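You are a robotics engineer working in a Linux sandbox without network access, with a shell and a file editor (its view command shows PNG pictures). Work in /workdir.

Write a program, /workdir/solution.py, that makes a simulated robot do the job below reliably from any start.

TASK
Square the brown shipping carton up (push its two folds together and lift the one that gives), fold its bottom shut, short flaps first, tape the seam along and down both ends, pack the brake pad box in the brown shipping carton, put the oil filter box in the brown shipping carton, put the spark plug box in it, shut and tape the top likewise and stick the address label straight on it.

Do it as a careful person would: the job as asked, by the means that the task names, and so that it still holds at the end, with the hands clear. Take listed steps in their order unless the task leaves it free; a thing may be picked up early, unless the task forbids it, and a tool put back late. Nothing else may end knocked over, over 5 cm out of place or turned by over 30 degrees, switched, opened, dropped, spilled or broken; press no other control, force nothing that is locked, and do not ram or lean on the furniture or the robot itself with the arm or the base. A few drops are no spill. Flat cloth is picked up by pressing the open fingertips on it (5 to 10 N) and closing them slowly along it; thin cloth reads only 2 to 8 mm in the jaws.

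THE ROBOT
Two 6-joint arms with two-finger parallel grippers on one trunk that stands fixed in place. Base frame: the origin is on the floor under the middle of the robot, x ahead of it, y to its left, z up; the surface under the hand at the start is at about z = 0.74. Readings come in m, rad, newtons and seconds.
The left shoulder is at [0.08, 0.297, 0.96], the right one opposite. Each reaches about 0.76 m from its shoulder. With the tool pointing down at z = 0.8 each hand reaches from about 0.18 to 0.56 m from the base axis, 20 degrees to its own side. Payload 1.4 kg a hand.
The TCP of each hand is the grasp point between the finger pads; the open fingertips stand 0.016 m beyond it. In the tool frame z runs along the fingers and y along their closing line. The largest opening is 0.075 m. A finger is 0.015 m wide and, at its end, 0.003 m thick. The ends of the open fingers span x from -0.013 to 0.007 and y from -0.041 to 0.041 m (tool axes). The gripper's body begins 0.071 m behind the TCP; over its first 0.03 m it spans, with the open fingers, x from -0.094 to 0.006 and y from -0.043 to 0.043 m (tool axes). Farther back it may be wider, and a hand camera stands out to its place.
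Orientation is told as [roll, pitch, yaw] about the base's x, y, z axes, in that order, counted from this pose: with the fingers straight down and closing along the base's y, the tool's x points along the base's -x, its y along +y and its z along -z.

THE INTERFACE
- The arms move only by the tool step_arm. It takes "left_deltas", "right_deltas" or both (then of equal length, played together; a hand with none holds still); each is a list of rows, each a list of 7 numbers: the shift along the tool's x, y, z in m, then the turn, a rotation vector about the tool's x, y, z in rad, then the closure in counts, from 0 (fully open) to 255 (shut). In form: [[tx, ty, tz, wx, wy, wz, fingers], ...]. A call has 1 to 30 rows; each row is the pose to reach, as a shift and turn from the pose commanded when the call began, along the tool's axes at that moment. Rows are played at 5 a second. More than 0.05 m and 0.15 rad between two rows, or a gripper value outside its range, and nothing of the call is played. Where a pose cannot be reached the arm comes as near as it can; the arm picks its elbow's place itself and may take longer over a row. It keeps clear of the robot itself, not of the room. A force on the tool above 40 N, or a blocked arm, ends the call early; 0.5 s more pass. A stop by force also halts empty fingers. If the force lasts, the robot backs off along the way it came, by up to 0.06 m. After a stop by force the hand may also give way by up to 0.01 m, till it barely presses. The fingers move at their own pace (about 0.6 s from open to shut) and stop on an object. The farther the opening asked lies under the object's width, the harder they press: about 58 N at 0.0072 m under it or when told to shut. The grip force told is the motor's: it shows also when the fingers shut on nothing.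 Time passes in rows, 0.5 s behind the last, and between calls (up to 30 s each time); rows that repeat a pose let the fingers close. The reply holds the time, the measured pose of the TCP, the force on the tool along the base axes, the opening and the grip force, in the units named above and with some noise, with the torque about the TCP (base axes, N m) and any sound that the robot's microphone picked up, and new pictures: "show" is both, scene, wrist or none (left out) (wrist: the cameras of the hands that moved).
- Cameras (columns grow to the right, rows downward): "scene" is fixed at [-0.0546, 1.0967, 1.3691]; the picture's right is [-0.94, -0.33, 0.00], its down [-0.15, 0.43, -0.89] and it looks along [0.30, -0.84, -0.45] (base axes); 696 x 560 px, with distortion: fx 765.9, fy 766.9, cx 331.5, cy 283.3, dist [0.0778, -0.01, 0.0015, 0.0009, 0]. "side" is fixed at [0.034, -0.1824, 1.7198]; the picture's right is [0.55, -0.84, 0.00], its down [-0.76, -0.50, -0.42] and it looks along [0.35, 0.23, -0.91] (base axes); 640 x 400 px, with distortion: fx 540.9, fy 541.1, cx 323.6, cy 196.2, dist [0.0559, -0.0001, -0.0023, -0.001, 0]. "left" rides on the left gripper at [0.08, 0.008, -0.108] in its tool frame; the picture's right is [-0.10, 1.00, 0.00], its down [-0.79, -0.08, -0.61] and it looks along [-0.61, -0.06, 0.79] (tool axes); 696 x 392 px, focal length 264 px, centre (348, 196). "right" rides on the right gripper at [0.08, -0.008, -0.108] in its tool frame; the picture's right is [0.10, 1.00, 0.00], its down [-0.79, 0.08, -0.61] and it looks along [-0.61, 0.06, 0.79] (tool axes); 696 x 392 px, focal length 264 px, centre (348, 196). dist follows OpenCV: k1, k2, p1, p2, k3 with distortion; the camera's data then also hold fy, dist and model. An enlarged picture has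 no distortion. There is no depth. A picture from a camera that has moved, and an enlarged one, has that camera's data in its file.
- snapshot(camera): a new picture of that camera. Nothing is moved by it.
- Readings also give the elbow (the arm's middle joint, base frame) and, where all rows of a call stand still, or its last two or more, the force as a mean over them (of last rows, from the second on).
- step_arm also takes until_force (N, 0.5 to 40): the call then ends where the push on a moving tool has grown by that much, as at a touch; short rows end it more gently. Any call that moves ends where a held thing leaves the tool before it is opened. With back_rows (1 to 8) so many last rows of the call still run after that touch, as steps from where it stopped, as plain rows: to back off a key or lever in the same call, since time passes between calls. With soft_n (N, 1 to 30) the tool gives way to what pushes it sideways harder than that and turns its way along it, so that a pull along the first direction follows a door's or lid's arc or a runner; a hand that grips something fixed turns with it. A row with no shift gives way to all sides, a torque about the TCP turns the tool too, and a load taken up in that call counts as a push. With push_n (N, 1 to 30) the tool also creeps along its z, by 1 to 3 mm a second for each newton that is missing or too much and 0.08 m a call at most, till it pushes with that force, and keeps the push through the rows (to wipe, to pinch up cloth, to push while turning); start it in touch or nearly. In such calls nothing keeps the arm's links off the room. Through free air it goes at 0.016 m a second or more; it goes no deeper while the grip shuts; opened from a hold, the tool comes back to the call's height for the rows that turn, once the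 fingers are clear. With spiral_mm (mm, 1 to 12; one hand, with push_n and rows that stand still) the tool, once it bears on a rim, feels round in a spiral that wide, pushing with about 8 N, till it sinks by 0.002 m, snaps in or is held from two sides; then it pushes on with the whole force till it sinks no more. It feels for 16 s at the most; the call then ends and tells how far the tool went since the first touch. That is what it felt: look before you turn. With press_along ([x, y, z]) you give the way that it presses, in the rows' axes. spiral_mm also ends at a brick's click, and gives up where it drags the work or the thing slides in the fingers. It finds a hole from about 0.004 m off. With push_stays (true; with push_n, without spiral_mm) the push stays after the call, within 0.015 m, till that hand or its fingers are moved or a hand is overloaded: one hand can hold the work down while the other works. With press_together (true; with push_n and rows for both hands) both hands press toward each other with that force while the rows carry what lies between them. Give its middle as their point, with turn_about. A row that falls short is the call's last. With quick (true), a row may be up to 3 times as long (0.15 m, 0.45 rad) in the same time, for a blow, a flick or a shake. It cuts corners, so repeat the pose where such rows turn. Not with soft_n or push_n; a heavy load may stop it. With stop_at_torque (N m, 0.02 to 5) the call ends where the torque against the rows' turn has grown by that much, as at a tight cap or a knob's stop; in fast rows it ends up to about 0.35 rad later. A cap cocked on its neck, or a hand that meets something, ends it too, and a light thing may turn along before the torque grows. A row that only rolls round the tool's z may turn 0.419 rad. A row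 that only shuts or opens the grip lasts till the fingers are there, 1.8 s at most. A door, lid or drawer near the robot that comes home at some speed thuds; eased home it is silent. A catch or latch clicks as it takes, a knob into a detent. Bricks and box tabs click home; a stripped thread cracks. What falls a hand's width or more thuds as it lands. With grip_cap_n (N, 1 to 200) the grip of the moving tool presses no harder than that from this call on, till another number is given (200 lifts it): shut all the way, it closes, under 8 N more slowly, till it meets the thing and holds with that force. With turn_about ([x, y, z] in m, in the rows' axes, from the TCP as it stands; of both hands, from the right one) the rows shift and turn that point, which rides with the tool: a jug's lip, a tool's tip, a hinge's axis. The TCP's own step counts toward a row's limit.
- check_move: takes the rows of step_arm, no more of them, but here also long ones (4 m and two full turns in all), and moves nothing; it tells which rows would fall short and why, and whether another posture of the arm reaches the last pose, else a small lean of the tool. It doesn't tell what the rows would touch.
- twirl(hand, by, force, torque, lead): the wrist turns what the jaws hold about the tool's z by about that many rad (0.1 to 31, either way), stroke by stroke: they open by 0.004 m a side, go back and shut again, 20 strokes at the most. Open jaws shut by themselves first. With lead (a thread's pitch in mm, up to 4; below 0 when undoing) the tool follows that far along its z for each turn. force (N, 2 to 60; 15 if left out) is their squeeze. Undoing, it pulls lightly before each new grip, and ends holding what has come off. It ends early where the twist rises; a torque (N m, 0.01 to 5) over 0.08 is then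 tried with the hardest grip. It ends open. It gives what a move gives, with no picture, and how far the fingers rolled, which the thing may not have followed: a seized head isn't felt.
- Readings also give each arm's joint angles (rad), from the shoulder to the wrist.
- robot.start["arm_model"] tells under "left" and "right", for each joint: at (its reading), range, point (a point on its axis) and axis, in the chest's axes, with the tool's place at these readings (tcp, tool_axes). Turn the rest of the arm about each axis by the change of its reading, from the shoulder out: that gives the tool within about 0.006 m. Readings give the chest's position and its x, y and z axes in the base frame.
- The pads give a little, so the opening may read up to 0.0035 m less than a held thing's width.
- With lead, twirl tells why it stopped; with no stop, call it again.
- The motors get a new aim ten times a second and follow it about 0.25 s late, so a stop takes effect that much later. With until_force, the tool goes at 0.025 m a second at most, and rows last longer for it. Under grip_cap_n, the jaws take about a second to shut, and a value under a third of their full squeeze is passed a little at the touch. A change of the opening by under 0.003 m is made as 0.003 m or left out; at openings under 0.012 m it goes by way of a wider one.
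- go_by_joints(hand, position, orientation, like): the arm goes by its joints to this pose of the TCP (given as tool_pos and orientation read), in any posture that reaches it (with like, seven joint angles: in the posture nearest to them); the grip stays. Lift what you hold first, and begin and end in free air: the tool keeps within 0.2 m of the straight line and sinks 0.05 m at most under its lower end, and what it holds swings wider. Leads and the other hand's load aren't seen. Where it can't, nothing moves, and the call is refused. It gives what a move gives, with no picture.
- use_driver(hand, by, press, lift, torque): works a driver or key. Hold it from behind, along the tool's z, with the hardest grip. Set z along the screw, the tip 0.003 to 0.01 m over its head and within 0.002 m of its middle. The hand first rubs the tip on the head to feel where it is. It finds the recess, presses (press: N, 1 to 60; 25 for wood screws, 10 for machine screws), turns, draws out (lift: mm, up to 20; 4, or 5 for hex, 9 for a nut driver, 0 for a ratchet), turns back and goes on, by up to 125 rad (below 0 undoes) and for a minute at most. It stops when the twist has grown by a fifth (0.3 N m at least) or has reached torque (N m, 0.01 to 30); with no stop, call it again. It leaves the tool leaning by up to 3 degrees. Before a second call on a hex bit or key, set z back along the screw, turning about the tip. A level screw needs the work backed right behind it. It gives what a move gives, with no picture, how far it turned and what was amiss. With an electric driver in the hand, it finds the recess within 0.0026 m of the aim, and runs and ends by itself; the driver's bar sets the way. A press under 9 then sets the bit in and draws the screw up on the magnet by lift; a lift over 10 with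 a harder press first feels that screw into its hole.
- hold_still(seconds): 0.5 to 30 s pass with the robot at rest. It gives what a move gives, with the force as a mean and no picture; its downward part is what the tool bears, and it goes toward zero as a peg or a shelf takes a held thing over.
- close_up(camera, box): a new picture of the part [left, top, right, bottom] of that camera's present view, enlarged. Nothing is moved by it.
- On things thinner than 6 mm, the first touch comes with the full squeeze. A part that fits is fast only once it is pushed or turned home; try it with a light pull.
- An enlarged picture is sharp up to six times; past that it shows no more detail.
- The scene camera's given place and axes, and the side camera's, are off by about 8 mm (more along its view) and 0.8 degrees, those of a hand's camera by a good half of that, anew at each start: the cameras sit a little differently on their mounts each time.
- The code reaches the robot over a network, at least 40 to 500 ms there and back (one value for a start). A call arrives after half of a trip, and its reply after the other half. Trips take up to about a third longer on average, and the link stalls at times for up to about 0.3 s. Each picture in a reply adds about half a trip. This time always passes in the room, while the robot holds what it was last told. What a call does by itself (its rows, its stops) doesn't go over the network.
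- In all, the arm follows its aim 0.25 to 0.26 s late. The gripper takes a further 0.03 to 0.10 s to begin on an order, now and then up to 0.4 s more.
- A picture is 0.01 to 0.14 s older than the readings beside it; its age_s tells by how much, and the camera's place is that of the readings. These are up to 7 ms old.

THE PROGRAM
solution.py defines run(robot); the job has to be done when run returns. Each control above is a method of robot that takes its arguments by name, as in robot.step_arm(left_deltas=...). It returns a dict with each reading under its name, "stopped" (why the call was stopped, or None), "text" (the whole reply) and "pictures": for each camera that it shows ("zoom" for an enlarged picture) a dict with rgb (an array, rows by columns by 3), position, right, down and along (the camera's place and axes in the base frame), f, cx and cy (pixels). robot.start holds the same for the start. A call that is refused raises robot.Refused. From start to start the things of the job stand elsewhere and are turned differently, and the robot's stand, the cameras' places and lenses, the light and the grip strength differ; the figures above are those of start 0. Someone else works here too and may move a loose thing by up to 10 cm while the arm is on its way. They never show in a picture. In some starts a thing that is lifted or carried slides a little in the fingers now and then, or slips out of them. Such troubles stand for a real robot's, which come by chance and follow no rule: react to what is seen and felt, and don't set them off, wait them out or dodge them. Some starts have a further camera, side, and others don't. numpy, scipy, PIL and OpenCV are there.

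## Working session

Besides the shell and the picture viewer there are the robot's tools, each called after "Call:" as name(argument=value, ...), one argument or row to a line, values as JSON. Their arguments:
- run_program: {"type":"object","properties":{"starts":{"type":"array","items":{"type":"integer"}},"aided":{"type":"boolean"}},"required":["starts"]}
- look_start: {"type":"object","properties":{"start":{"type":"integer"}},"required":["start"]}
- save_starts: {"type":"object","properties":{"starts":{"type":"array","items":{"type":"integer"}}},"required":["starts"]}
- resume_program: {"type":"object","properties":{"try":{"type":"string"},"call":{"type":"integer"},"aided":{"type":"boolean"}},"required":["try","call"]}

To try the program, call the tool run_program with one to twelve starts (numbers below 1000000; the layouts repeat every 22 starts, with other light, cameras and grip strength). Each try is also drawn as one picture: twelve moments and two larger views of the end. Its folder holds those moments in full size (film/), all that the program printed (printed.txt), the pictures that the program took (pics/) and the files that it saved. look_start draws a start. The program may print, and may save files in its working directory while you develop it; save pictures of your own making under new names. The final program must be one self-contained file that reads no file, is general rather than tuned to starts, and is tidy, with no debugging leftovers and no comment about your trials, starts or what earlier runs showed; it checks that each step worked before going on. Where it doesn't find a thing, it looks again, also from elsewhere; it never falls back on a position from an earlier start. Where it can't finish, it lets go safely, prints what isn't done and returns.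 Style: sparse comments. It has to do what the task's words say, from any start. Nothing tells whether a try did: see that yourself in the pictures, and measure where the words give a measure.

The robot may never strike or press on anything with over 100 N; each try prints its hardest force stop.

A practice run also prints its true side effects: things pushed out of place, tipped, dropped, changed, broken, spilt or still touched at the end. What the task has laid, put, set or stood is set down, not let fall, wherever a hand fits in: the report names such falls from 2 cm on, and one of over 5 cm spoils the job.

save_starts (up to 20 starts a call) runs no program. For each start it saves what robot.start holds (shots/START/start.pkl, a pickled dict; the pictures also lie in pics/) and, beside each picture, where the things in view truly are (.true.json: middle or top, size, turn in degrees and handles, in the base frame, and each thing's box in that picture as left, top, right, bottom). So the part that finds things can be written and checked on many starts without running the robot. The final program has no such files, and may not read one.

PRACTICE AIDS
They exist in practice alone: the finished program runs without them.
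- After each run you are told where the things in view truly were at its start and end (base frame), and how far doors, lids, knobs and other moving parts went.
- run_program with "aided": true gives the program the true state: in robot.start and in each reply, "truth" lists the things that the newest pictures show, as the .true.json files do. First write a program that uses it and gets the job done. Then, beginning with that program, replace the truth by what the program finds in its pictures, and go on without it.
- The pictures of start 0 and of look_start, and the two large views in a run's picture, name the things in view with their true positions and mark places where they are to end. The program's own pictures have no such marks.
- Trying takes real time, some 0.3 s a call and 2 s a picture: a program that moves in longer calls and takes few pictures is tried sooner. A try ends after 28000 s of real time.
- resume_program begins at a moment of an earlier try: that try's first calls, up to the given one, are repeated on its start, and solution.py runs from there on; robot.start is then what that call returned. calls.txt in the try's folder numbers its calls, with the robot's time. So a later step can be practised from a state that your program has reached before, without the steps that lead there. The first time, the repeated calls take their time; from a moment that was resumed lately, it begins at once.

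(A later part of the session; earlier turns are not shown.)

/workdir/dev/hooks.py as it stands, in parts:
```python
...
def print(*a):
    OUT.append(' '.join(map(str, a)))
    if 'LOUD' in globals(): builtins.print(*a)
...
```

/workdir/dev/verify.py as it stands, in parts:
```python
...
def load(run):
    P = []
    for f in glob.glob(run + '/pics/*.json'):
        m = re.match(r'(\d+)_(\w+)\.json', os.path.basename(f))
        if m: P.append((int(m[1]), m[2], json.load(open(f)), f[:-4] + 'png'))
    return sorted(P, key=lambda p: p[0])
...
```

```bash
cd /workdir && cat src/j_tape.py && cat dev/q20.py && cat src/g_eyes.py
```

```text
# ---------------------------------------------------------------- taping

class Taper(Worker):
    GRASP = pose((0.035, 0, 0.024), down(math.pi, rad(-10)))
    HOLD = tip_at(vec(0, 0.07, LID), down(rad(-90), rad(38)))
    ANCHORS = [tip_at(vec(0.05, along, LID), leaning(down(rad(spin)), heading(rad(way)), rad(lean)))
               for along in (0.02, 0.06) for lean in (62, 70) for way in (30, 50) for spin in (-90, -135, -45)]
    # The roller's way: along the seam, over the lid, the handle's lean in degrees, and the push ahead and down.
    NEAR_END = [(-0.119, -0.055, 0, 0, 0), (-0.119, -0.055, 0, 5.5, 0), (-0.119, -0.02, 0, 5, -1), (-0.119, -0.002, 2, 3, -1),
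                (-0.117, 0.016, 5, 1.5, -0.5), (-0.1, 0.015, 10, 1, 0)]
    NEAR_HALF = [(-0.097, 0.012, 12, 1, 5), (-0.07, 0.012, 15, 1, 6), (-0.04, 0.012, 15, 1, 8), (-0.01, 0.012, 15, 1, 9)]
    FAR_HALF = [(0.02, 0.012, 22, 1, 7), (0.048, 0.012, 30, 1, 7), (0.074, 0.012, 38, 1, 7), (0.089, 0.012, 42, 1, 6)]
    FAR_EDGE = [(0.105, 0.012, 42, 1, 1), (0.124, 0.008, 42, 0.5, 0), (0.127, 0, 45, 0.5, 0), (0.129, -0.008, 47, 0.5, 0),
                (0.132, -0.016, 48, 0.5, 0)]
    # The blade clears the wall at a lean of over 42 degrees, and bites at less.
    FAR_END = [(0.121, -0.013, 48, -3, 0.5), (0.121, -0.021, 48, -5, 0.5), (0.121, -0.051, 48, -5, 1), (0.123, -0.051, 36, -5, 0)]
    CUT = [(0.145, -0.045, 38, 0, 0), (0.16, -0.02, 35, 0.5, 0), (0.19, 0.02, 25, 1, 0), (0.21, 0.04, 20, 1, 0)]
    home = None

    @staticmethod
    def gun_at(L, along, height, tilt, across=0.0):
        """The gun upright over the seam, with its roller here and its handle leaning ahead by the tilt."""
        R = axes(vec(-1, 0, 0), x=vec(0, -math.sin(rad(tilt)), -math.cos(rad(tilt))))
        return L @ pose(vec(across, along, LID + height), R) @ pose(-ROLLER)

    def seize(self, H):
        body, eyes = self.body, self.eyes
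        self.approach("gun", right=shifted(eyes.pose("gun") @ H, 0.06 * UP), grip={"right": 0.06})
        T = eyes.pose("gun") @ H
        self.straddle("right", "gun", shifted(T, 0.008 * UP))
        body.move(right=T, speed=0.04)
        if not 0.012 < body.grip("right", SHUT) < 0.03:
            body.grip("right", 0.06)
            raise Failed("the jaws missed the tape gun's handle")
        self.home = eyes.pose("gun") if self.home is None else self.home
        eyes.take("gun")
        self.taken = H
        self.hold(H)
        body.move(right=shifted(T, 0.03 * UP), speed=0.05, hold=1)

    def hold(self, H):
        arm, self.H = self.body.right, H
        arm.load, arm.carried = "gun", np.c_[apply(inv(H), GUN_BALLS[:, :3]), GUN_BALLS[:, 3]]
        arm.weight, arm.weight_at, arm.push_at = GUN_WEIGHT, apply(inv(H), (0.12, 0.015, 0.029)), apply(inv(H), ROLLER)

    def lay(self, G):
        """Lays the gun down, by a low way if it is low already; if it has pivoted in the jaws, the table levels it."""
        body, arm, T = self.body, self.body.right, G @ self.taken
        low = [blend(arm.aim, shifted(T, 0.03 * UP), t) for t in np.linspace(0, 1, 9)]
        if arm.aim[2, 3] < T[2, 3] + 0.04 and body.merit("right", low, ("table",), alone=False) > 0.2:
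            body.move(right=low[-1], speed=0.08, spin=0.4)
        else:
            with contextlib.suppress(Failed):
                self.hold(self.eyes.gun_in_hand(self.H))
            droop = TABLE - (apply(T, arm.carried[:, :3])[:, 2] - arm.carried[:, 3]).min()
            body.go(right=eased("right", shifted(T, (0.045 + max(0, droop)) * UP)), settle=False)
        body.move(right=shifted(T, 0.02 * UP), speed=0.05, hold=1)
        body.settle("right")
        body.move(right=shifted(T, 0.002 * UP), speed=0.03, hold=1)
        body.right.let_go()
        self.eyes.put("gun", G)
        body.move(right=T, hold=1, rows=2)
        body.grip("right", 0.06)
        body.move(right=eased("right", shifted(T, 0.07 * UP)))
        self.eyes.look("gun")

    def shift_gun(self, goal):
        """Moves the gun over the table; if it is in the hand already, it only goes back to where it lay."""
        G = self.eyes.pose("gun")
        if self.body.right.load:
            return self.lay(G)
        options = [pose((0.03, 0, 0.024), down(0, rad(p))) for p in (30, 15, 45, 0)]
        H, merit = self.body.best("right", options, lambda H: [shifted(F @ H, z * UP) for F in (G, goal) for z in (0, 0.07)], ignore=("gun", "table"))
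        print('shift gun', merit)  # dev
        self.seize(H)
        self.lay(goal)

    def hold_flaps(self, L):
        body, T = self.body, L @ self.HOLD
        self.approach("carton", left=shifted(T, 0.09 * UP), grip={"left": OPEN})
        body.move(left=shifted(T, 0.055 * UP), speed=0.08, hold=1)
        body.settle("left")
        body.move(left=shifted(T, 0.035 * UP), speed=0.05)
        body.move(left=T, push={"left": -10 * UP}, speed=0.04, hold=1)
        body.move(push={"left": -12 * UP}, grip={"left": 0.034}, rows=3, hold=2)
        if body.left.miss(UP) > 0.008 or body.left.miss(L[:3, 0]) > 0.013:
            raise Failed("the long flaps are not held down")
        self.carton.fold(90, *HINGE)
        self.eyes.loosen()
        self.eyes.note()
        self.check('held')

    def roller(self, L):
        return apply(inv(L) @ self.body.right.pose @ inv(self.H), ROLLER)

    def roll(self, L, way, held=True):
        """Leads the roller along the way; a left hand that holds the carton bears against its push."""
        body, ahead = self.body, L[:3, 1]
        for along, height, tilt, forward, downward in way:
            push = {"right": forward * ahead - downward * UP}
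            if held:
                push["left"] = -12 * UP - 0.6 * forward * ahead
            body.move(right=self.gun_at(L, along, height, tilt, self.across) @ self.H, push=push, speed=0.04, hold=1, rows=2)
            self.across -= 0.7 * self.roller(L)[0]
            self.gun_report(f'{along} {height}')

    def best_anchor(self, L, ignore=()):
        """Where the left fingertips can press the carton on the table, clear of the gun's way down the far end."""
        body = self.body
        way = [solve("right", self.gun_at(L, *row[:3]) @ self.H)[0] for row in (self.FAR_EDGE[1], self.FAR_END[-2], self.CUT[-1])]
        Q = np.array([solve("left", L @ A)[0] for A in self.ANCHORS])
        clear = (np.min([body.room("left", ("",), 0, q)(Q)[:, 0] for q in way], 0) - 0.025) / 0.03
        k, merit = body.best("left", np.argsort(-clear, kind="stable")[:14], lambda k: [shifted(L @ self.ANCHORS[k], 0.03 * UP)],
                             lambda k: clear[k], ignore=ignore, width=0)
        return self.ANCHORS[k], merit

    def merits(self, L, ignore):
        body, arm = self.body, self.body.right
        way = [self.gun_at(L, *row[:3]) @ self.GRASP for row in ((-0.15, -0.055, 0), self.NEAR_HALF[0], self.FAR_END[-2], self.CUT[-1])]
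        empty = not arm.load
        if empty:
            self.hold(self.GRASP)
        merits = body.merit("right", way, ignore, 0.022), self.best_anchor(L, ignore)[1], body.merit("left", [L @ self.HOLD], ignore)
        if empty:
            arm.let_go()
        return merits

    def anchor(self, L):
        body = self.body
        A, merit = self.best_anchor(L)
        print('anchor', merit, A[:3, 2])  # dev
        body.go(left=shifted(L @ A, 0.03 * UP), grip={"left": SHUT})
        body.move(left=shifted(L @ A, 0.004 * UP), speed=0.05)
        body.move(push={"left": -12 * UP}, rows=4, hold=1)

    def start_strip(self, L):
        """Rolls up the near end, harder each time until the tape is heard to unwind."""
        body = self.body
        for share in (1, 1.35, 1.7):
            body.move(right=[self.gun_at(L, -0.14, height, 0) @ self.H for height in (0.02, -0.055)[share == 1:]])
            body.settle("right")
            body.heard.clear()
            self.roll(L, np.array(self.NEAR_END) * (1, 1, 1, share, 1))
            if "rip" in body.heard:
                return
        raise Failed("the tape does not stick")

    def tape(self):
        body, eyes = self.body, self.eyes
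        self.seize(self.GRASP)
        self.hold_flaps(self.carton.level())
        body.go(right=self.gun_at(self.carton.level(), -0.16, -0.04, 0) @ self.H)
        self.hold(eyes.gun_in_hand(self.H))
        if not near(self.H, self.GRASP, 0.015, 0.17):
            raise Failed("the tape gun has slid in the jaws")
        eyes.find("carton")
        L, self.across = self.carton.level(), 0.0
        self.start_strip(L)
        self.roll(L, self.NEAR_HALF)
        body.move(left=shifted(body.left.aim, 0.012 * UP), push={"left": STILL}, speed=0.02)
        body.move(left=eased("left", shifted(body.left.aim, 0.04 * UP + 0.07 * L[:3, 1] + 0.03 * L[:3, 0])))
        body.go(left=pose((0.4, 0.45, 1.0), down(0, 0.6)))
        self.roll(L, self.FAR_HALF, held=False)
        self.anchor(L)
        for row in self.FAR_EDGE:
            self.roll(L, [row])
            if self.roller(L)[2] < LID - 0.006:
                break
        sag = np.clip(LID + row[1] - self.roller(L)[2], -0.008, 0.015)
        self.roll(shifted(L, sag * UP), self.FAR_END)
        for row in self.CUT:
            self.roll(L, [row])
            if body.heard[-1] == "snap":
                break
        body.move(left=eased("left", shifted(body.left.aim, 0.03 * UP + 0.02 * L[:3, 1])), push=SLACK, speed=0.06)
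        body.rest("left")

    def inspect(self, tail):
        """Looks whether tape, which is redder than card or else glares, runs along the seam and so far down both ends."""
        body, L = self.body, self.carton.level()
        goals = {}
        for side in SIDES:
            end = SIGN[side] * L[:3, 1]
            target = apply(L, (0, SIGN[side] * LENGTH / 2, LID - 0.02))
            options = [target + reach * (rz(rad(way)) @ end * math.cos(rad(rise)) + UP * math.sin(rad(rise)))
                       for way in (0, 30, -30, 55, -55) for reach in (0.22, 0.28) for rise in (35, 50, 20)]
            T, merit = choose([T for point in options for T in self.eyes.lookouts(side, point, target)], lambda T: [body.merit(side, [T], width=OPEN)], 0.8)
            goals[side] = T if merit > 0.1 else REST[side]
        way = [(sign * (LENGTH / 2 + BOARD), LID - depth) for sign in (-1, 1) for depth in np.arange(0.012, tail, 0.02)]
        way += [(along, LID) for along in np.linspace(-0.098, 0.098, 11)]
        points = [[(across, *spot) for across in (-0.012, 0, 0.012, -0.05, -0.042, 0.042, 0.05)] for spot in way]
        contrast = np.ma.masked_all(len(way))
        for poses in (goals, REST):
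            body.go(**poses, grip=dict.fromkeys(SIDES, OPEN), settle=False)
            self.eyes.look()
            colours = self.eyes.colours(apply(self.carton.level(), points))
            excess = np.ma.median(colours[:, :, :3], 2) - np.ma.median(colours[:, :, 3:], 2)
            contrast = np.ma.vstack([contrast, excess[..., 0] + 0.3 * excess[..., 2].clip(0)]).max(0)
            print('redder', (100 * contrast).round())  # dev
            if contrast.filled(0).min() > 0.05:
                return
        if contrast.filled(1).min() < 0.05:
            raise Failed("the tape does not run all the way")
"""Collects the inspection colours of aided runs -> /tmp/insp.pkl"""
from sn import *
D=[]
for d in sorted(sum((glob.glob('/workdir/runs/%s_*'%a) for a in sys.argv[1:]),[])):
    R=Run(os.path.basename(d)); lines=open(d+'/out.txt').read().split('\n')
    for i,l in enumerate(lines):
        if l.startswith('redder'):
            j=i
            while not re.match(r'(see|BAD) \d+',lines[j]): j-=1
            job=R.job(int(lines[j].split()[1])); e=job.eyes; e.find('carton'); L=e.carton.level()
            way = [(sign * (LENGTH / 2 + BOARD), LID - depth) for sign in (-1, 1) for depth in (0.012,0.032,0.052,0.078)] + [(along, LID) for along in np.linspace(-0.098, 0.098, 11)]
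            points = apply(L,[[(across, *spot) for across in (-0.012, 0, 0.012, -0.05, -0.042, 0.042, 0.05)] for spot in way])
            normals=np.array([L[:3,:3]@((0,0,1) if s[1]==LID else (0,np.sign(s[0]),0)) for s in way])
            cos=[[unit(v.T[:3,3]-p)@n for p,n in zip(points[:,1],normals)] for v in e.views]
            D.append(dict(run=os.path.basename(d),line=i,cams=[v.cam for v in e.views],colours=e.colours(points),cos=np.array(cos),end=e.carton.upper_end()))
pickle.dump(D,open('/tmp/insp.pkl','wb'))


# ---------------------------------------------------------------- looking

RACK = np.array([(-0.025, y, -0.066, 0.011) for y in np.linspace(-0.04, 0.04, 9)])
YAWS = {"carton": (-45, 61), "gun": (-45, 76), "feeder": (-30, 31)}
# Where the left hand looks from: place, and yaw, pitch and roll in degrees. The right hand mirrors it.
LOOKOUTS = [{side: pose((x, SIGN[side] * (y + 0.04) - 0.04, z), rx(SIGN[side] * rad(roll)) @ down(SIGN[side] * rad(yaw), rad(pitch)))
             for side in SIDES}
            for x, y, z, yaw, pitch, roll in ((0.26, 0.42, 0.98, 20, 0, 0), (0.42, 0.42, 0.96, -35, 0, 10), (0.44, 0.24, 0.97, -95, -5, -10),
                                              (0.42, 0.14, 0.93, -20, 15, -40), (0.27, 0.14, 0.99, -15, 0, 0), (0.36, 0.27, 0.9, -30, 20, 25),
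                                              (0.36, 0.22, 0.9, -30, 42, 0))]


class Eyes:
    def __init__(self, body):
        self.body, self.things, self.placed = body, models(), []
        self.carton, self.loose, self.views, self.lens, self.tints = None, set(), [], {}, {}
        self.flaws = {side: Unknown(USUAL_FLAWS, FLAW_SPREAD) for side in SIDES}
        self.mounts = {camera: Unknown(np.zeros(6), vec(3, 3, 6.5, 5, 5, 5) * (0.001 if camera in SIDES else 0.0018))
                       for camera in body.robot.start["pictures"]}

    def view(self, camera, picture=None):
        arms = self.body.arm
        picture = picture or self.body.call("snapshot", camera=camera)["pictures"][camera]
        C = pose(picture["position"], axes(picture["along"], x=picture["right"]))
        balls = [arm_balls(side, arm.q, np.vstack([hand_balls(arm.width), RACK, *[arm.carried] * (arm.load != "gun")]), whole=True)
                 for side, arm in arms.items()]
        balls = np.vstack([centres[0] for centres, _ in balls]), np.concatenate([radii for _, radii in balls])
        if camera not in SIDES:
            return View(picture, [self.mounts[camera], Unknown(np.zeros(6), 0.0001)], lambda mount, play: C @ nudge(mount + play), balls)
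        q, M = arms[camera].joints - FLEX * arms[camera].strain, inv(arms[camera].told) @ C
        self.lens[camera] = M
        return View(picture, [self.mounts[camera], self.flaws[camera], Unknown(np.zeros(6), 0.0022)],
                    lambda mount, flaws, play: true_tool(camera, q + play, flaws) @ M @ nudge(mount), balls)

    def snap(self):
        self.views = [self.view(camera) for camera in self.tints]
        for view, tint in zip(self.views, self.tints.values()):
            view.balance(tint)
            # Tape counts as card; card counts for less in front of the leaflet, which has pictures of cartons.
            leaflet = view.render(self.things["leaflet"].parts())[0] >= 0
            view.odds[..., COLOURS.index("card")] += view.odds[..., COLOURS.index("tape")] - 0.25 * leaflet

    def sight_fingers(self, side, views):
        """Narrows down a hand camera's mount by where its pictures show the open fingertips."""
        mount, light = self.mounts[side], np.percentile([np.exp(view.image[..., 2]) for view in views], 70, axis=0)

        def tips(p):
            return views[0].project([(0.0045, y, 0.014) for y in (-0.0395, 0.0395)], self.lens[side] @ nudge(p))[0].ravel()
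        found = []
        for u, v in np.int32(tips(mount.mean).reshape(2, 2)) - 28:
            window = light[v:v + 56, u:u + 56]
            blobs = ndimage.label(window < np.percentile(window, (2, 75)).mean())[0]
            rows, columns = np.nonzero(blobs == np.bincount(blobs[-1], blobs[-1] > 0).argmax())
            found += [u + columns[:25].mean(), v + rows[:25].mean()]
        miss = found - tips(mount.mean)
        if np.abs(miss).max() < 25:
            J = np.array([tips(mount.mean + 1e-5 * e) - tips(mount.mean) for e in np.eye(6)]).T / 1e-5
            mount.trust = mount.trust + J.T @ J
            mount.expect(mount.mean + np.linalg.solve(mount.trust, J.T @ miss))

    def survey(self):
        body = self.body
        body.boxes["unseen"] = pose((0.8, 0, TABLE)), vec(0.7, 1.2, 0.08)
        views = {camera: [self.view(camera, picture)] for camera, picture in body.robot.start["pictures"].items()}
        for k, lookout in enumerate(LOOKOUTS):
            body.go(**lookout, settle=False)
            for camera in SIDES if k else views:
                views[camera].append(self.view(camera))
        self.calibrate(views)
        for side, arm in body.arm.items():
            arm.flaws = self.flaws[side].value
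            arm.locate()
            arm.rest_at(arm.command)
        self.note()
        for name in [name for name in self.placed[1:] if self.things[name].confirmed() < 0.4]:
            self.look(name)

    def calibrate(self, views):
        """Finds all the things, and with them how the cameras sit and how far the arms' readings are off."""
        for camera, own in views.items():
            self.tints[camera] = table_tint(own)
            for view in own:
                view.balance(self.tints[camera])
            if camera in SIDES:
                self.sight_fingers(camera, own)
        self.views = list(itertools.chain(*views.values()))
        self.search("table", [vec(x, y, 0) for x in (0.15, 0.25, 0.35) for y in (-0.2, -0.1, 0)])
        for names, reaches in ((["carton"], (40, 25, 12, 6)), (["gun", "feeder", "leaflet", *GOODS], (16, 10, 6, 4, 3))):
            for name in names:
                self.search(name, self.seeds(name))
            things = [self.things[name] for name in self.placed]
            fit(self.views, things, list({id(u): u for view in self.views for u in view.unknowns}.values()) + things, reaches)

    def others(self, name):
        return [self.things[other] for other in self.placed if other not in (name, "table")]

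    def coverage(self, name):
        return coverage(self.views, self.things[name], self.others(name))

    def seeds(self, name):
        """Places all over the table where the pictures show the colour of the thing's first part."""
        thing = self.things[name]
        if name == "leaflet":
            table = self.things["table"].value
            return [table + rz(table[2]) @ vec(x, y, 0) for x in np.arange(0.25, 0.6, 0.04) for y in np.arange(-0.35, 0.36, 0.07)]
        colour = thing.prisms[0].colour
        points = np.vstack([apply(T, prism.edges[:, 0]) for T, prism in thing.parts(np.r_[0, 0, 0, thing.value[3:]]) if prism.colour == colour])
        mark = (points.min(0) + points.max(0)) / 2
        grid = np.stack([*np.mgrid[0.15:0.95:0.008, -0.85:0.65:0.008], np.full((100, 188), mark[2])], -1)
        votes, voters = np.zeros(grid.shape[:2]), np.full(grid.shape[:2], 0.5)
        for view in self.views:
            pixels, depth = view.project(grid)
            column, row = np.moveaxis(np.clip(pixels, 0, view.size - CELL).astype(int) // CELL, -1, 0)
            free = view.visible(pixels, depth) & (depth < view.render([part for other in self.others(name) for part in other.parts()])[1][row, column] + 0.05)
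            votes += free * view.odds[row, column, colour]
            voters += free
        votes *= box_distance(grid, (self.pose("table") @ pose(TABLETOP / 2 * (1, 0, 0)), TABLETOP / 2 + UP)) < -0.01
        votes = ndimage.gaussian_filter(votes / voters, np.median(np.ptp(points, 0)) / 0.02)
        peaks = np.argsort(-(votes * (votes == ndimage.maximum_filter(votes, 9))).ravel())[:4]
        return [np.r_[(spot - rz(yaw) @ mark)[:2], yaw, thing.value[3:]] for spot in grid.reshape(-1, 3)[peaks]
                for yaw in np.radians(np.arange(*YAWS.get(name, (-90, 90)), 15))]

    def search(self, name, seeds, climbing=True):
        thing, steps = self.things[name], vec(0.016, 0.016, 0.12)
        if name == "carton":
            steps = carton_steps(seeds[0], self.loose) if self.carton else np.r_[steps, np.zeros(10)]
            thing.trust = np.diag(1 / (steps / 2 + 0.003 + 0.02 * np.eye(13)[3]) ** 2)
        # Beside the table, walls and the robot are as grey as the leaflet and the feeder.
        for view in self.views if self.placed else ():
            view.odds[view.render(self.things["table"].parts())[0] < 0, -len(TONES):] = 0.25
        thing.expect(climb(self.coverage(name), seeds, steps) if climbing else seeds[0])
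        self.placed += [name] * (name not in self.placed)

    def refine(self, name, reaches=(12, 6, 3)):
        things = [self.things[name] for name in self.placed]
        fit(self.views, things, [self.things[name]] + [view.unknowns[-1] for view in self.views], reaches)
        return self.things[name].confirmed()

    def find(self, name):
        """Looks for a thing in the last pictures: where it is expected, where it last was, and all over the table."""
        thing, results = self.things[name], []
        guesses = [carton_numbers(self.carton), thing.value] if name == "carton" else [thing.value]
        mishaps = carton_mishaps(thing.value) if name == "carton" else []
        for methods, starts in ((("edges", "near"), guesses), (("near",), mishaps), (("anywhere",), guesses + mishaps)):
            for method, guess in itertools.product(methods, starts):
                thing.expect(guess)
                self.search(name, self.seeds(name) if method == "anywhere" else [guess], method != "edges")
                results.append((self.refine(name) - 0.01 * (guess is not guesses[0]) - 0.01 * (method != "edges"), tuple(thing.value)))
            if max(results)[0] > 0.55:
                break
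        covered = np.array([*map(self.coverage(name), np.array([value for _, value in results]))])
        share, value = results[np.argmax([share for share, _ in results] + covered / max(covered.max(), 100))]
        thing.expect(value if share > 0.4 else guesses[-1])
        self.share = share  # dev
        if name == "carton" and share > 0.4:
            self.carton = carton_at(thing.value)
        return share > 0.4

    def look(self, name="carton"):
        """Finds a thing anew, if need be from elsewhere, and any other that is no longer where it was."""
        body = self.body
        for lookout in ({}, REST, *({side: shifted(T, 0.06 * UP) for side, T in lookout.items()} for lookout in LOOKOUTS[:4])):
            free = {side: T for side, T in lookout.items() if not body.arm[side].busy() and body.merit(side, [T], alone=False) > 0.5}
            if free:
                body.go(**free, settle=False)
            elif lookout:
                continue
            self.snap()
            if self.find(name):
                break
        else:
            raise Failed(f"the {name} is not to be seen")
        for other in [other for other in self.placed if other not in (name, "table", "held gun") and self.things[other].confirmed(1) < 0.35]:
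            self.find(other)
        self.note()

    def lookouts(self, side, point, target):
        """Hand poses that put its camera at the point with the target in view, beside or between the fingers."""
        cameras = [pose(point, down(yaw, pitch) @ self.lens[side][:3, :3]) for yaw in np.arange(-2.4, 2.5, 0.4) for pitch in (0, 0.3, 0.6)]
        ahead = [apply(inv(C), target) for C in cameras]
        return [C @ inv(self.lens[side]) for C, (x, y, z) in zip(cameras, ahead) if abs(x) < z and -0.55 * z < y < 0.2 * abs(x) - 0.1 * z]

    def pose(self, name):
        return self.carton.level() if name == "carton" else on_table(self.things[name].value)

    def note(self):
        """Hands the things' places on as obstacles for the arms."""
        self.carton = self.carton or carton_at(self.things["carton"].value)
        boxes = {**FIXED, **{"carton " + name: box for name, box in self.carton.panels().items()}}
        for name in self.placed:
            if name in GOODS:
                boxes[name] = self.pose(name) @ pose(GOODS[name] / 2 * UP), GOODS[name] / 2
            elif name in OBSTACLES:
                boxes.update(OBSTACLES[name](self.pose(name)))
        self.body.boxes = boxes

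    def loosen(self, *walls):
        """Names the flaps at the upper end whose angles are to be looked for anew."""
        self.loose = {(wall, self.carton.upper_end()) for wall in walls}

    def take(self, name):
        self.placed = [other for other in self.placed if other != name]
        self.note()

    def put(self, name, T):
        self.things[name].expect((*T[:2, 3], azimuth(T[:3, 0])))
        self.placed = [other for other in self.placed if not other.endswith(name)] + [name]
        self.note()

    def gun_in_hand(self, H):
        """The hand's pose in the frame of the gun, which may have pivoted in the jaws."""
        gun = self.things["held gun"] = held_gun(self.body.right, H)
        self.placed += ["held gun"] * ("held gun" not in self.placed)
        self.snap()
        pivot = np.eye(6)[4]
        gun.value = climb(self.coverage("held gun"), np.linspace(-0.9, 0.6, 16)[:, None] * pivot, 0.05 * pivot)
        if abs(gun.value @ pivot) < 0.3 and self.refine("held gun") < 0.25:
            raise Failed("the tape gun is not to be seen in the hand")
        return H @ inv(nudge(gun.value))

    def colours(self, points):
        """What each of the last pictures shows at these points, or NaN where they are hidden."""
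        parts, out = [part for thing in self.others(None) for part in thing.parts()], []
        for view in self.views:
            pixels, depth = view.project(np.reshape(points, (-1, 3)))
            shown = view.visible(pixels, depth) & (cast(view.T[:3, 3], view.rays(pixels), parts)[0] > depth - 0.004)
            out.append(np.where(shown[:, None], view.sample(pixels[None])[0], np.nan).reshape(np.shape(points)))
        return np.ma.masked_invalid(out)

    def showing(self, points, colour):
        """How much each point looks of this colour, in the mean of the pictures that show it."""
        colours = self.colours(points)
        return np.ma.array(View.likeness(colours.filled(0))[..., COLOURS.index(colour)], mask=colours.mask[..., 0]).mean(0)
```

```bash
cd /workdir; ls runs | tail -5; wc -l src/*.py solution.py
```

```text
069_start109
069_start92
069_start93
069_start94
069_start96
   128 src/a_geom.py
   219 src/b_arm.py
   301 src/c_motion.py
   105 src/d_things.py
   315 src/e_vision.py
    61 src/f_models.py
   235 src/g_eyes.py
   161 src/h_move.py
   219 src/i_fold.py
   205 src/j_tape.py
   128 src/k_pack.py
    98 src/l_label.py
   259 src/y_job.py
     4 src/z_run.py
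  2390 solution.py
  4828 total
```

```bash
cd /workdir/dev && ls -la /tmp/insp.pkl && cat > /tmp/x.py <<'EOF'
import pickle, numpy as np
np.set_printoptions(linewidth=200, suppress=True)
D=pickle.load(open('/tmp/insp.pkl','rb'))
for cut in (-1,0.15,0.25,0.35):
    print('cut',cut)
    for d in D:
        c=d['colours']
        ex=np.ma.median(c[:,:,:3],2)-np.ma.median(c[:,:,3:],2)
        k=ex[...,0]+0.3*ex[...,2].clip(0)
        k=np.ma.masked_where(d['cos']<cut,k).max(0)
        if cut==0.25: print(d['run'],d['end'],len(d['cams']),' '.join('%3s'%('--' if x is np.ma.masked else int(round(100*x))) for x in k))
EOF
python3 - < /tmp/x.py; grep -n "inspect" ../src/*.py
```

```text
-rw-r--r-- 1 agent agent 529829 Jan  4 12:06 /tmp/insp.pkl
cut -1
cut 0.15
cut 0.25
063_start18 bottom 3  13  12  11   1  22  24   1   0  22  21  19  21  22  20  22  22  21  22  22
063_start18 top 3  14  12  10  12  24  20  -1  16  22  22  20  19  18  18  21  19  20  22  23
063_start38 bottom 3  13  13  11   0  25  25  25   1  27  21  21  19  19  20  19  19  20  20  20
063_start38 top 3  16  17  17  15  26  23  22  23  29  20  20  20  21  20  20  19  19  19  22
063_start51 bottom 3  --  13  13   1  24  23  23   1  23  14  15  22  22  22  20  19  20  19  21
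063_start51 top 3  13  12  11  10  25  24  22  20  21  17  17  18  18  18  19  20  21  21  22
063_start53 bottom 4  12  12  12   0  25  22  21   0  21  20  21  20  20  20  20  21  21  20  22
063_start53 top 4  13  11  12  11  21  20  18  17  21  20  20  20  20  21  21  21  22  23  22
063_start66 bottom 3  15  16  17  --  20  19   1   1  23  22  23  21  21  21  20  20  18  19  19
063_start66 top 3  15  13  11  12  19  18   1  17  24  22  21  20  20  20   9   7   8   9  20
063_start66 top 3  17  15  12  14  19  18   2  18  24  21  22  22  20  20  20   7   7   9  20
063_start66 top 3  18  13  12  15  19  19   2  17  24  22  21  22  20  21  20  22  --  19  20
063_start67 bottom 3  --  16  16   1  21  20   1   0  18  13  13  14  15  15  16  16  18  18  20
063_start67 top 3  12  11  12  11  17  16   1  16  22  21  19  11  12  16  16  18  18  21  21
063_start68 bottom 3  14  11  13   0  25  24   1   0  23  22  21  20  18  19  18  19  19  18  19
063_start68 top 3  16  15  16  16  24  23   2  20  33  23  22  23  23  23  22  22  22  22  22
063_start69 bottom 4  14  15  17   0  24  23   1   0  20  19  18  18  18  18  18  20  20  21  22
063_start69 top 4  12  11  11  10  22  19  16  16  20  19  18  18  19  19  21  21  21  21  23
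063_start71 bottom 4  12  14  14  -1  24  24  23   1  25  21  22  20  20  19  19  18  19  19  22
063_start71 top 4  15  13  13  14  22  21  19  17  33  20  19  20  19  19  19  19  19  20  19
063_start73 bottom 3  14  11  12   1  24  25   1   1  19  20  19  20  20  19  19  19  20  20  22
063_start73 top 3  12  11  12  12  24  24   1  18  24  19  19  21  20  19  20  20  22  22  22
063_start74 bottom 4  16  13  16   0  21  20  19   0  21  20  20  20  19  18  17  18  19  20  21
063_start74 top 4  15  13  13  12  19  18  17  16  22  20  20  20  19  19  19  19  19  20  21
063_start76 bottom 4  --  14  14   2  22  22   0   0  19  18  17  18  18  19  19  19  20  20  22
063_start76 top 4  13  12  11  13  18  17   0  15  25  21  18  18  19  19  21  21  22  22  22
067_start26 bottom 3  13  14  14  --  19  17  16   1  23  21  22  22  21  22  17  17  18  19  20
067_start26 top 3  16  16  18  14  15  16  17  17  19  15  14  15  16  16  17  17  18  19  20
067_start28 bottom 3  14  14  12   1  29  24   0   1  22  20  20  19  18  19  18  19  19  21  23
067_start28 top 3  11  11  13  12  25  23   1  16  22  21  22  22  21  19  20  21  21  19  22
067_start31 bottom 3  12  14  13   4  22  22   0   0  21  20  20  20  20  19  19  19  19  20  21
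067_start31 top 3  15  12  11   8  21  18   1  17  21  20  20  19  19  19  18  18  20  19  22
067_start36 bottom 3  18  18  17   1  18  18  19   1  23  22  22  23  22  22  22  22  23  22  23
067_start36 top 3  18  17  17  14  18  19  19  17  23  22  21  20  20   8   8   8   9   9  10
067_start36 top 3  --  --  --  --  14  11  11  15  22  21  21  21  20  19  19  18  17  16  15
067_start4 bottom 4  14  14  13   0  25  24   1   2  22  22  23  23  22  22  22  22  17  17  18
067_start4 top 4  16  15  17  15  22  21   1  16  26  22  22  22  22  22  21  21  22  21  23
067_start40 bottom 4  13  14  14   2  23  25   0   1  22  23  20  15  21  22  22  21  23  22  22
067_start40 top 4  13  10  12  11  23  23  21  19  22  20  23  22  22  21  21  22  22  22  22
067_start41 bottom 4  --  13  14   1  24  25   0   0  18  17  17  17  17  18  18  18  19  19  21
067_start41 bottom 4  --  --  --  --  --  --  --  --  19  19  18  20  12  10   9  18  18  18  19
067_start41 top 4  13  11  12  11  25  25   1  19  34  19  18  18  19  19  19  21  22  21  22
067_start44 bottom 4  14  16  17  --  19  17  16   0  23  22  22  21  20  21  20  20  20  19  20
067_start44 top 4  15  12  11  11  18  17  17  15  23  21  22  21  21  18  13  10  10  10  20
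067_start47 bottom 3  15  14  15   1  25  23   1   2  23  21  19  20  20  17  18  19  20  20  20
067_start47 top 3  13  11  12  10  20  19   5  16  24  24  23  23  18  18  18  20  20  20  21
067_start49 bottom 4  14  15   0   0  17  16   3   1  22  24  22  22  22  22  21  21  23  22  21
067_start49 top 4  17  17  14  14  15  15  15  14  23  21  21  22  22  21  22  22  21  20  23
067_start60 bottom 3  12  12  14   2  25  24  24   1  23  23  23  23  22  22  22  22  21  23  24
067_start60 top 3  16  16  16  16  23  22  19  17  21  20  21  21  21  21  20  20  18  17  26
067_start82 bottom 3  13  12  13   0   1  24  24   0  23  20  19  21  18  18  19  19  19  19  19
067_start82 top 3  15  16  18  16  25  24  23  22  28  19  19  20  20  21  20  20  21  20  20
069_start102 bottom 4  16  16  18  --  22  19  16   1  22  22  21  19  19  18  19  16  17  17  22
069_start102 top 4  16  16  16  17  17  15  16  16  21  20  19  19  19  18  17   7   9  11  15
069_start104 bottom 4  13  12  13  --  24  23  23   0  22  21  18  21  21  21  20  10   9   9  10
069_start104 top 4  15  17  17  16  23  22  20  18  17  17  17  18  18  17  18  18  19  19  22
069_start107 bottom 3  --  14  14   1  25  24  25   0  13  16  16  16  17  18  18  19  20  19  22
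069_start107 bottom 3  --  --  --  --  --  --  --  --  --  --  --  --  --  --  --  --  --  --  --
069_start107 top 3  11  10  13  10  26  25  22  19  20  15  16  17  18  18  19  21  21  21  22
069_start109 bottom 3  18  14  13   0  19  18  16   2  21  21  21  20  20  19  19  18  19  20  21
069_start109 top 3  15  13  13  12  16  17  18  16  26  21  20  20  19  19  20  20  19  22  22
069_start92 bottom 3  14  14  15   1   1   0   0   0  21  22  22  22  21  20  18  22  22  23  23
069_start92 top 3  16  16  18  17  16  16  17   1  19  12  10   9   9   9   9   9   9  10  14
069_start93 bottom 4  13  14  14   0  20  19  20   0  22  21  22  22  21  20  20  19  22  21  23
069_start93 top 4  16  13  15  14  18  17  16  16  13  11  10   9   9   9  10  10  10  11  21
069_start94 bottom 4  12  12  12   1  23  23  23   0  --  19  18  19  17  17  27  14  14  20  20
069_start94 bottom 4  --  --  --  --  --  --  --  --  17  14  19  19  19  19  19  32  15  15  16
069_start94 top 4  11  11  12  11  23  22  18  16  21  21  21  20  20  18  17  17  17  17  22
069_start96 bottom 4  15  14  13   1  24  23  23   0  21  20  20  21  20  20  19  18  18  18  20
069_start96 top 4  14  12  13  11  19  18  16  16  23  21  20  19  19  19  20  20  21  21  20
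cut 0.35
../src/j_tape.py:180:    def inspect(self, tail):
../src/l_label.py:46:    def inspect(self):
../src/y_job.py:203:                self.taper.inspect(0.06 if failures < 2 else 0.04)
../src/y_job.py:233:        self.labeller.inspect()
```

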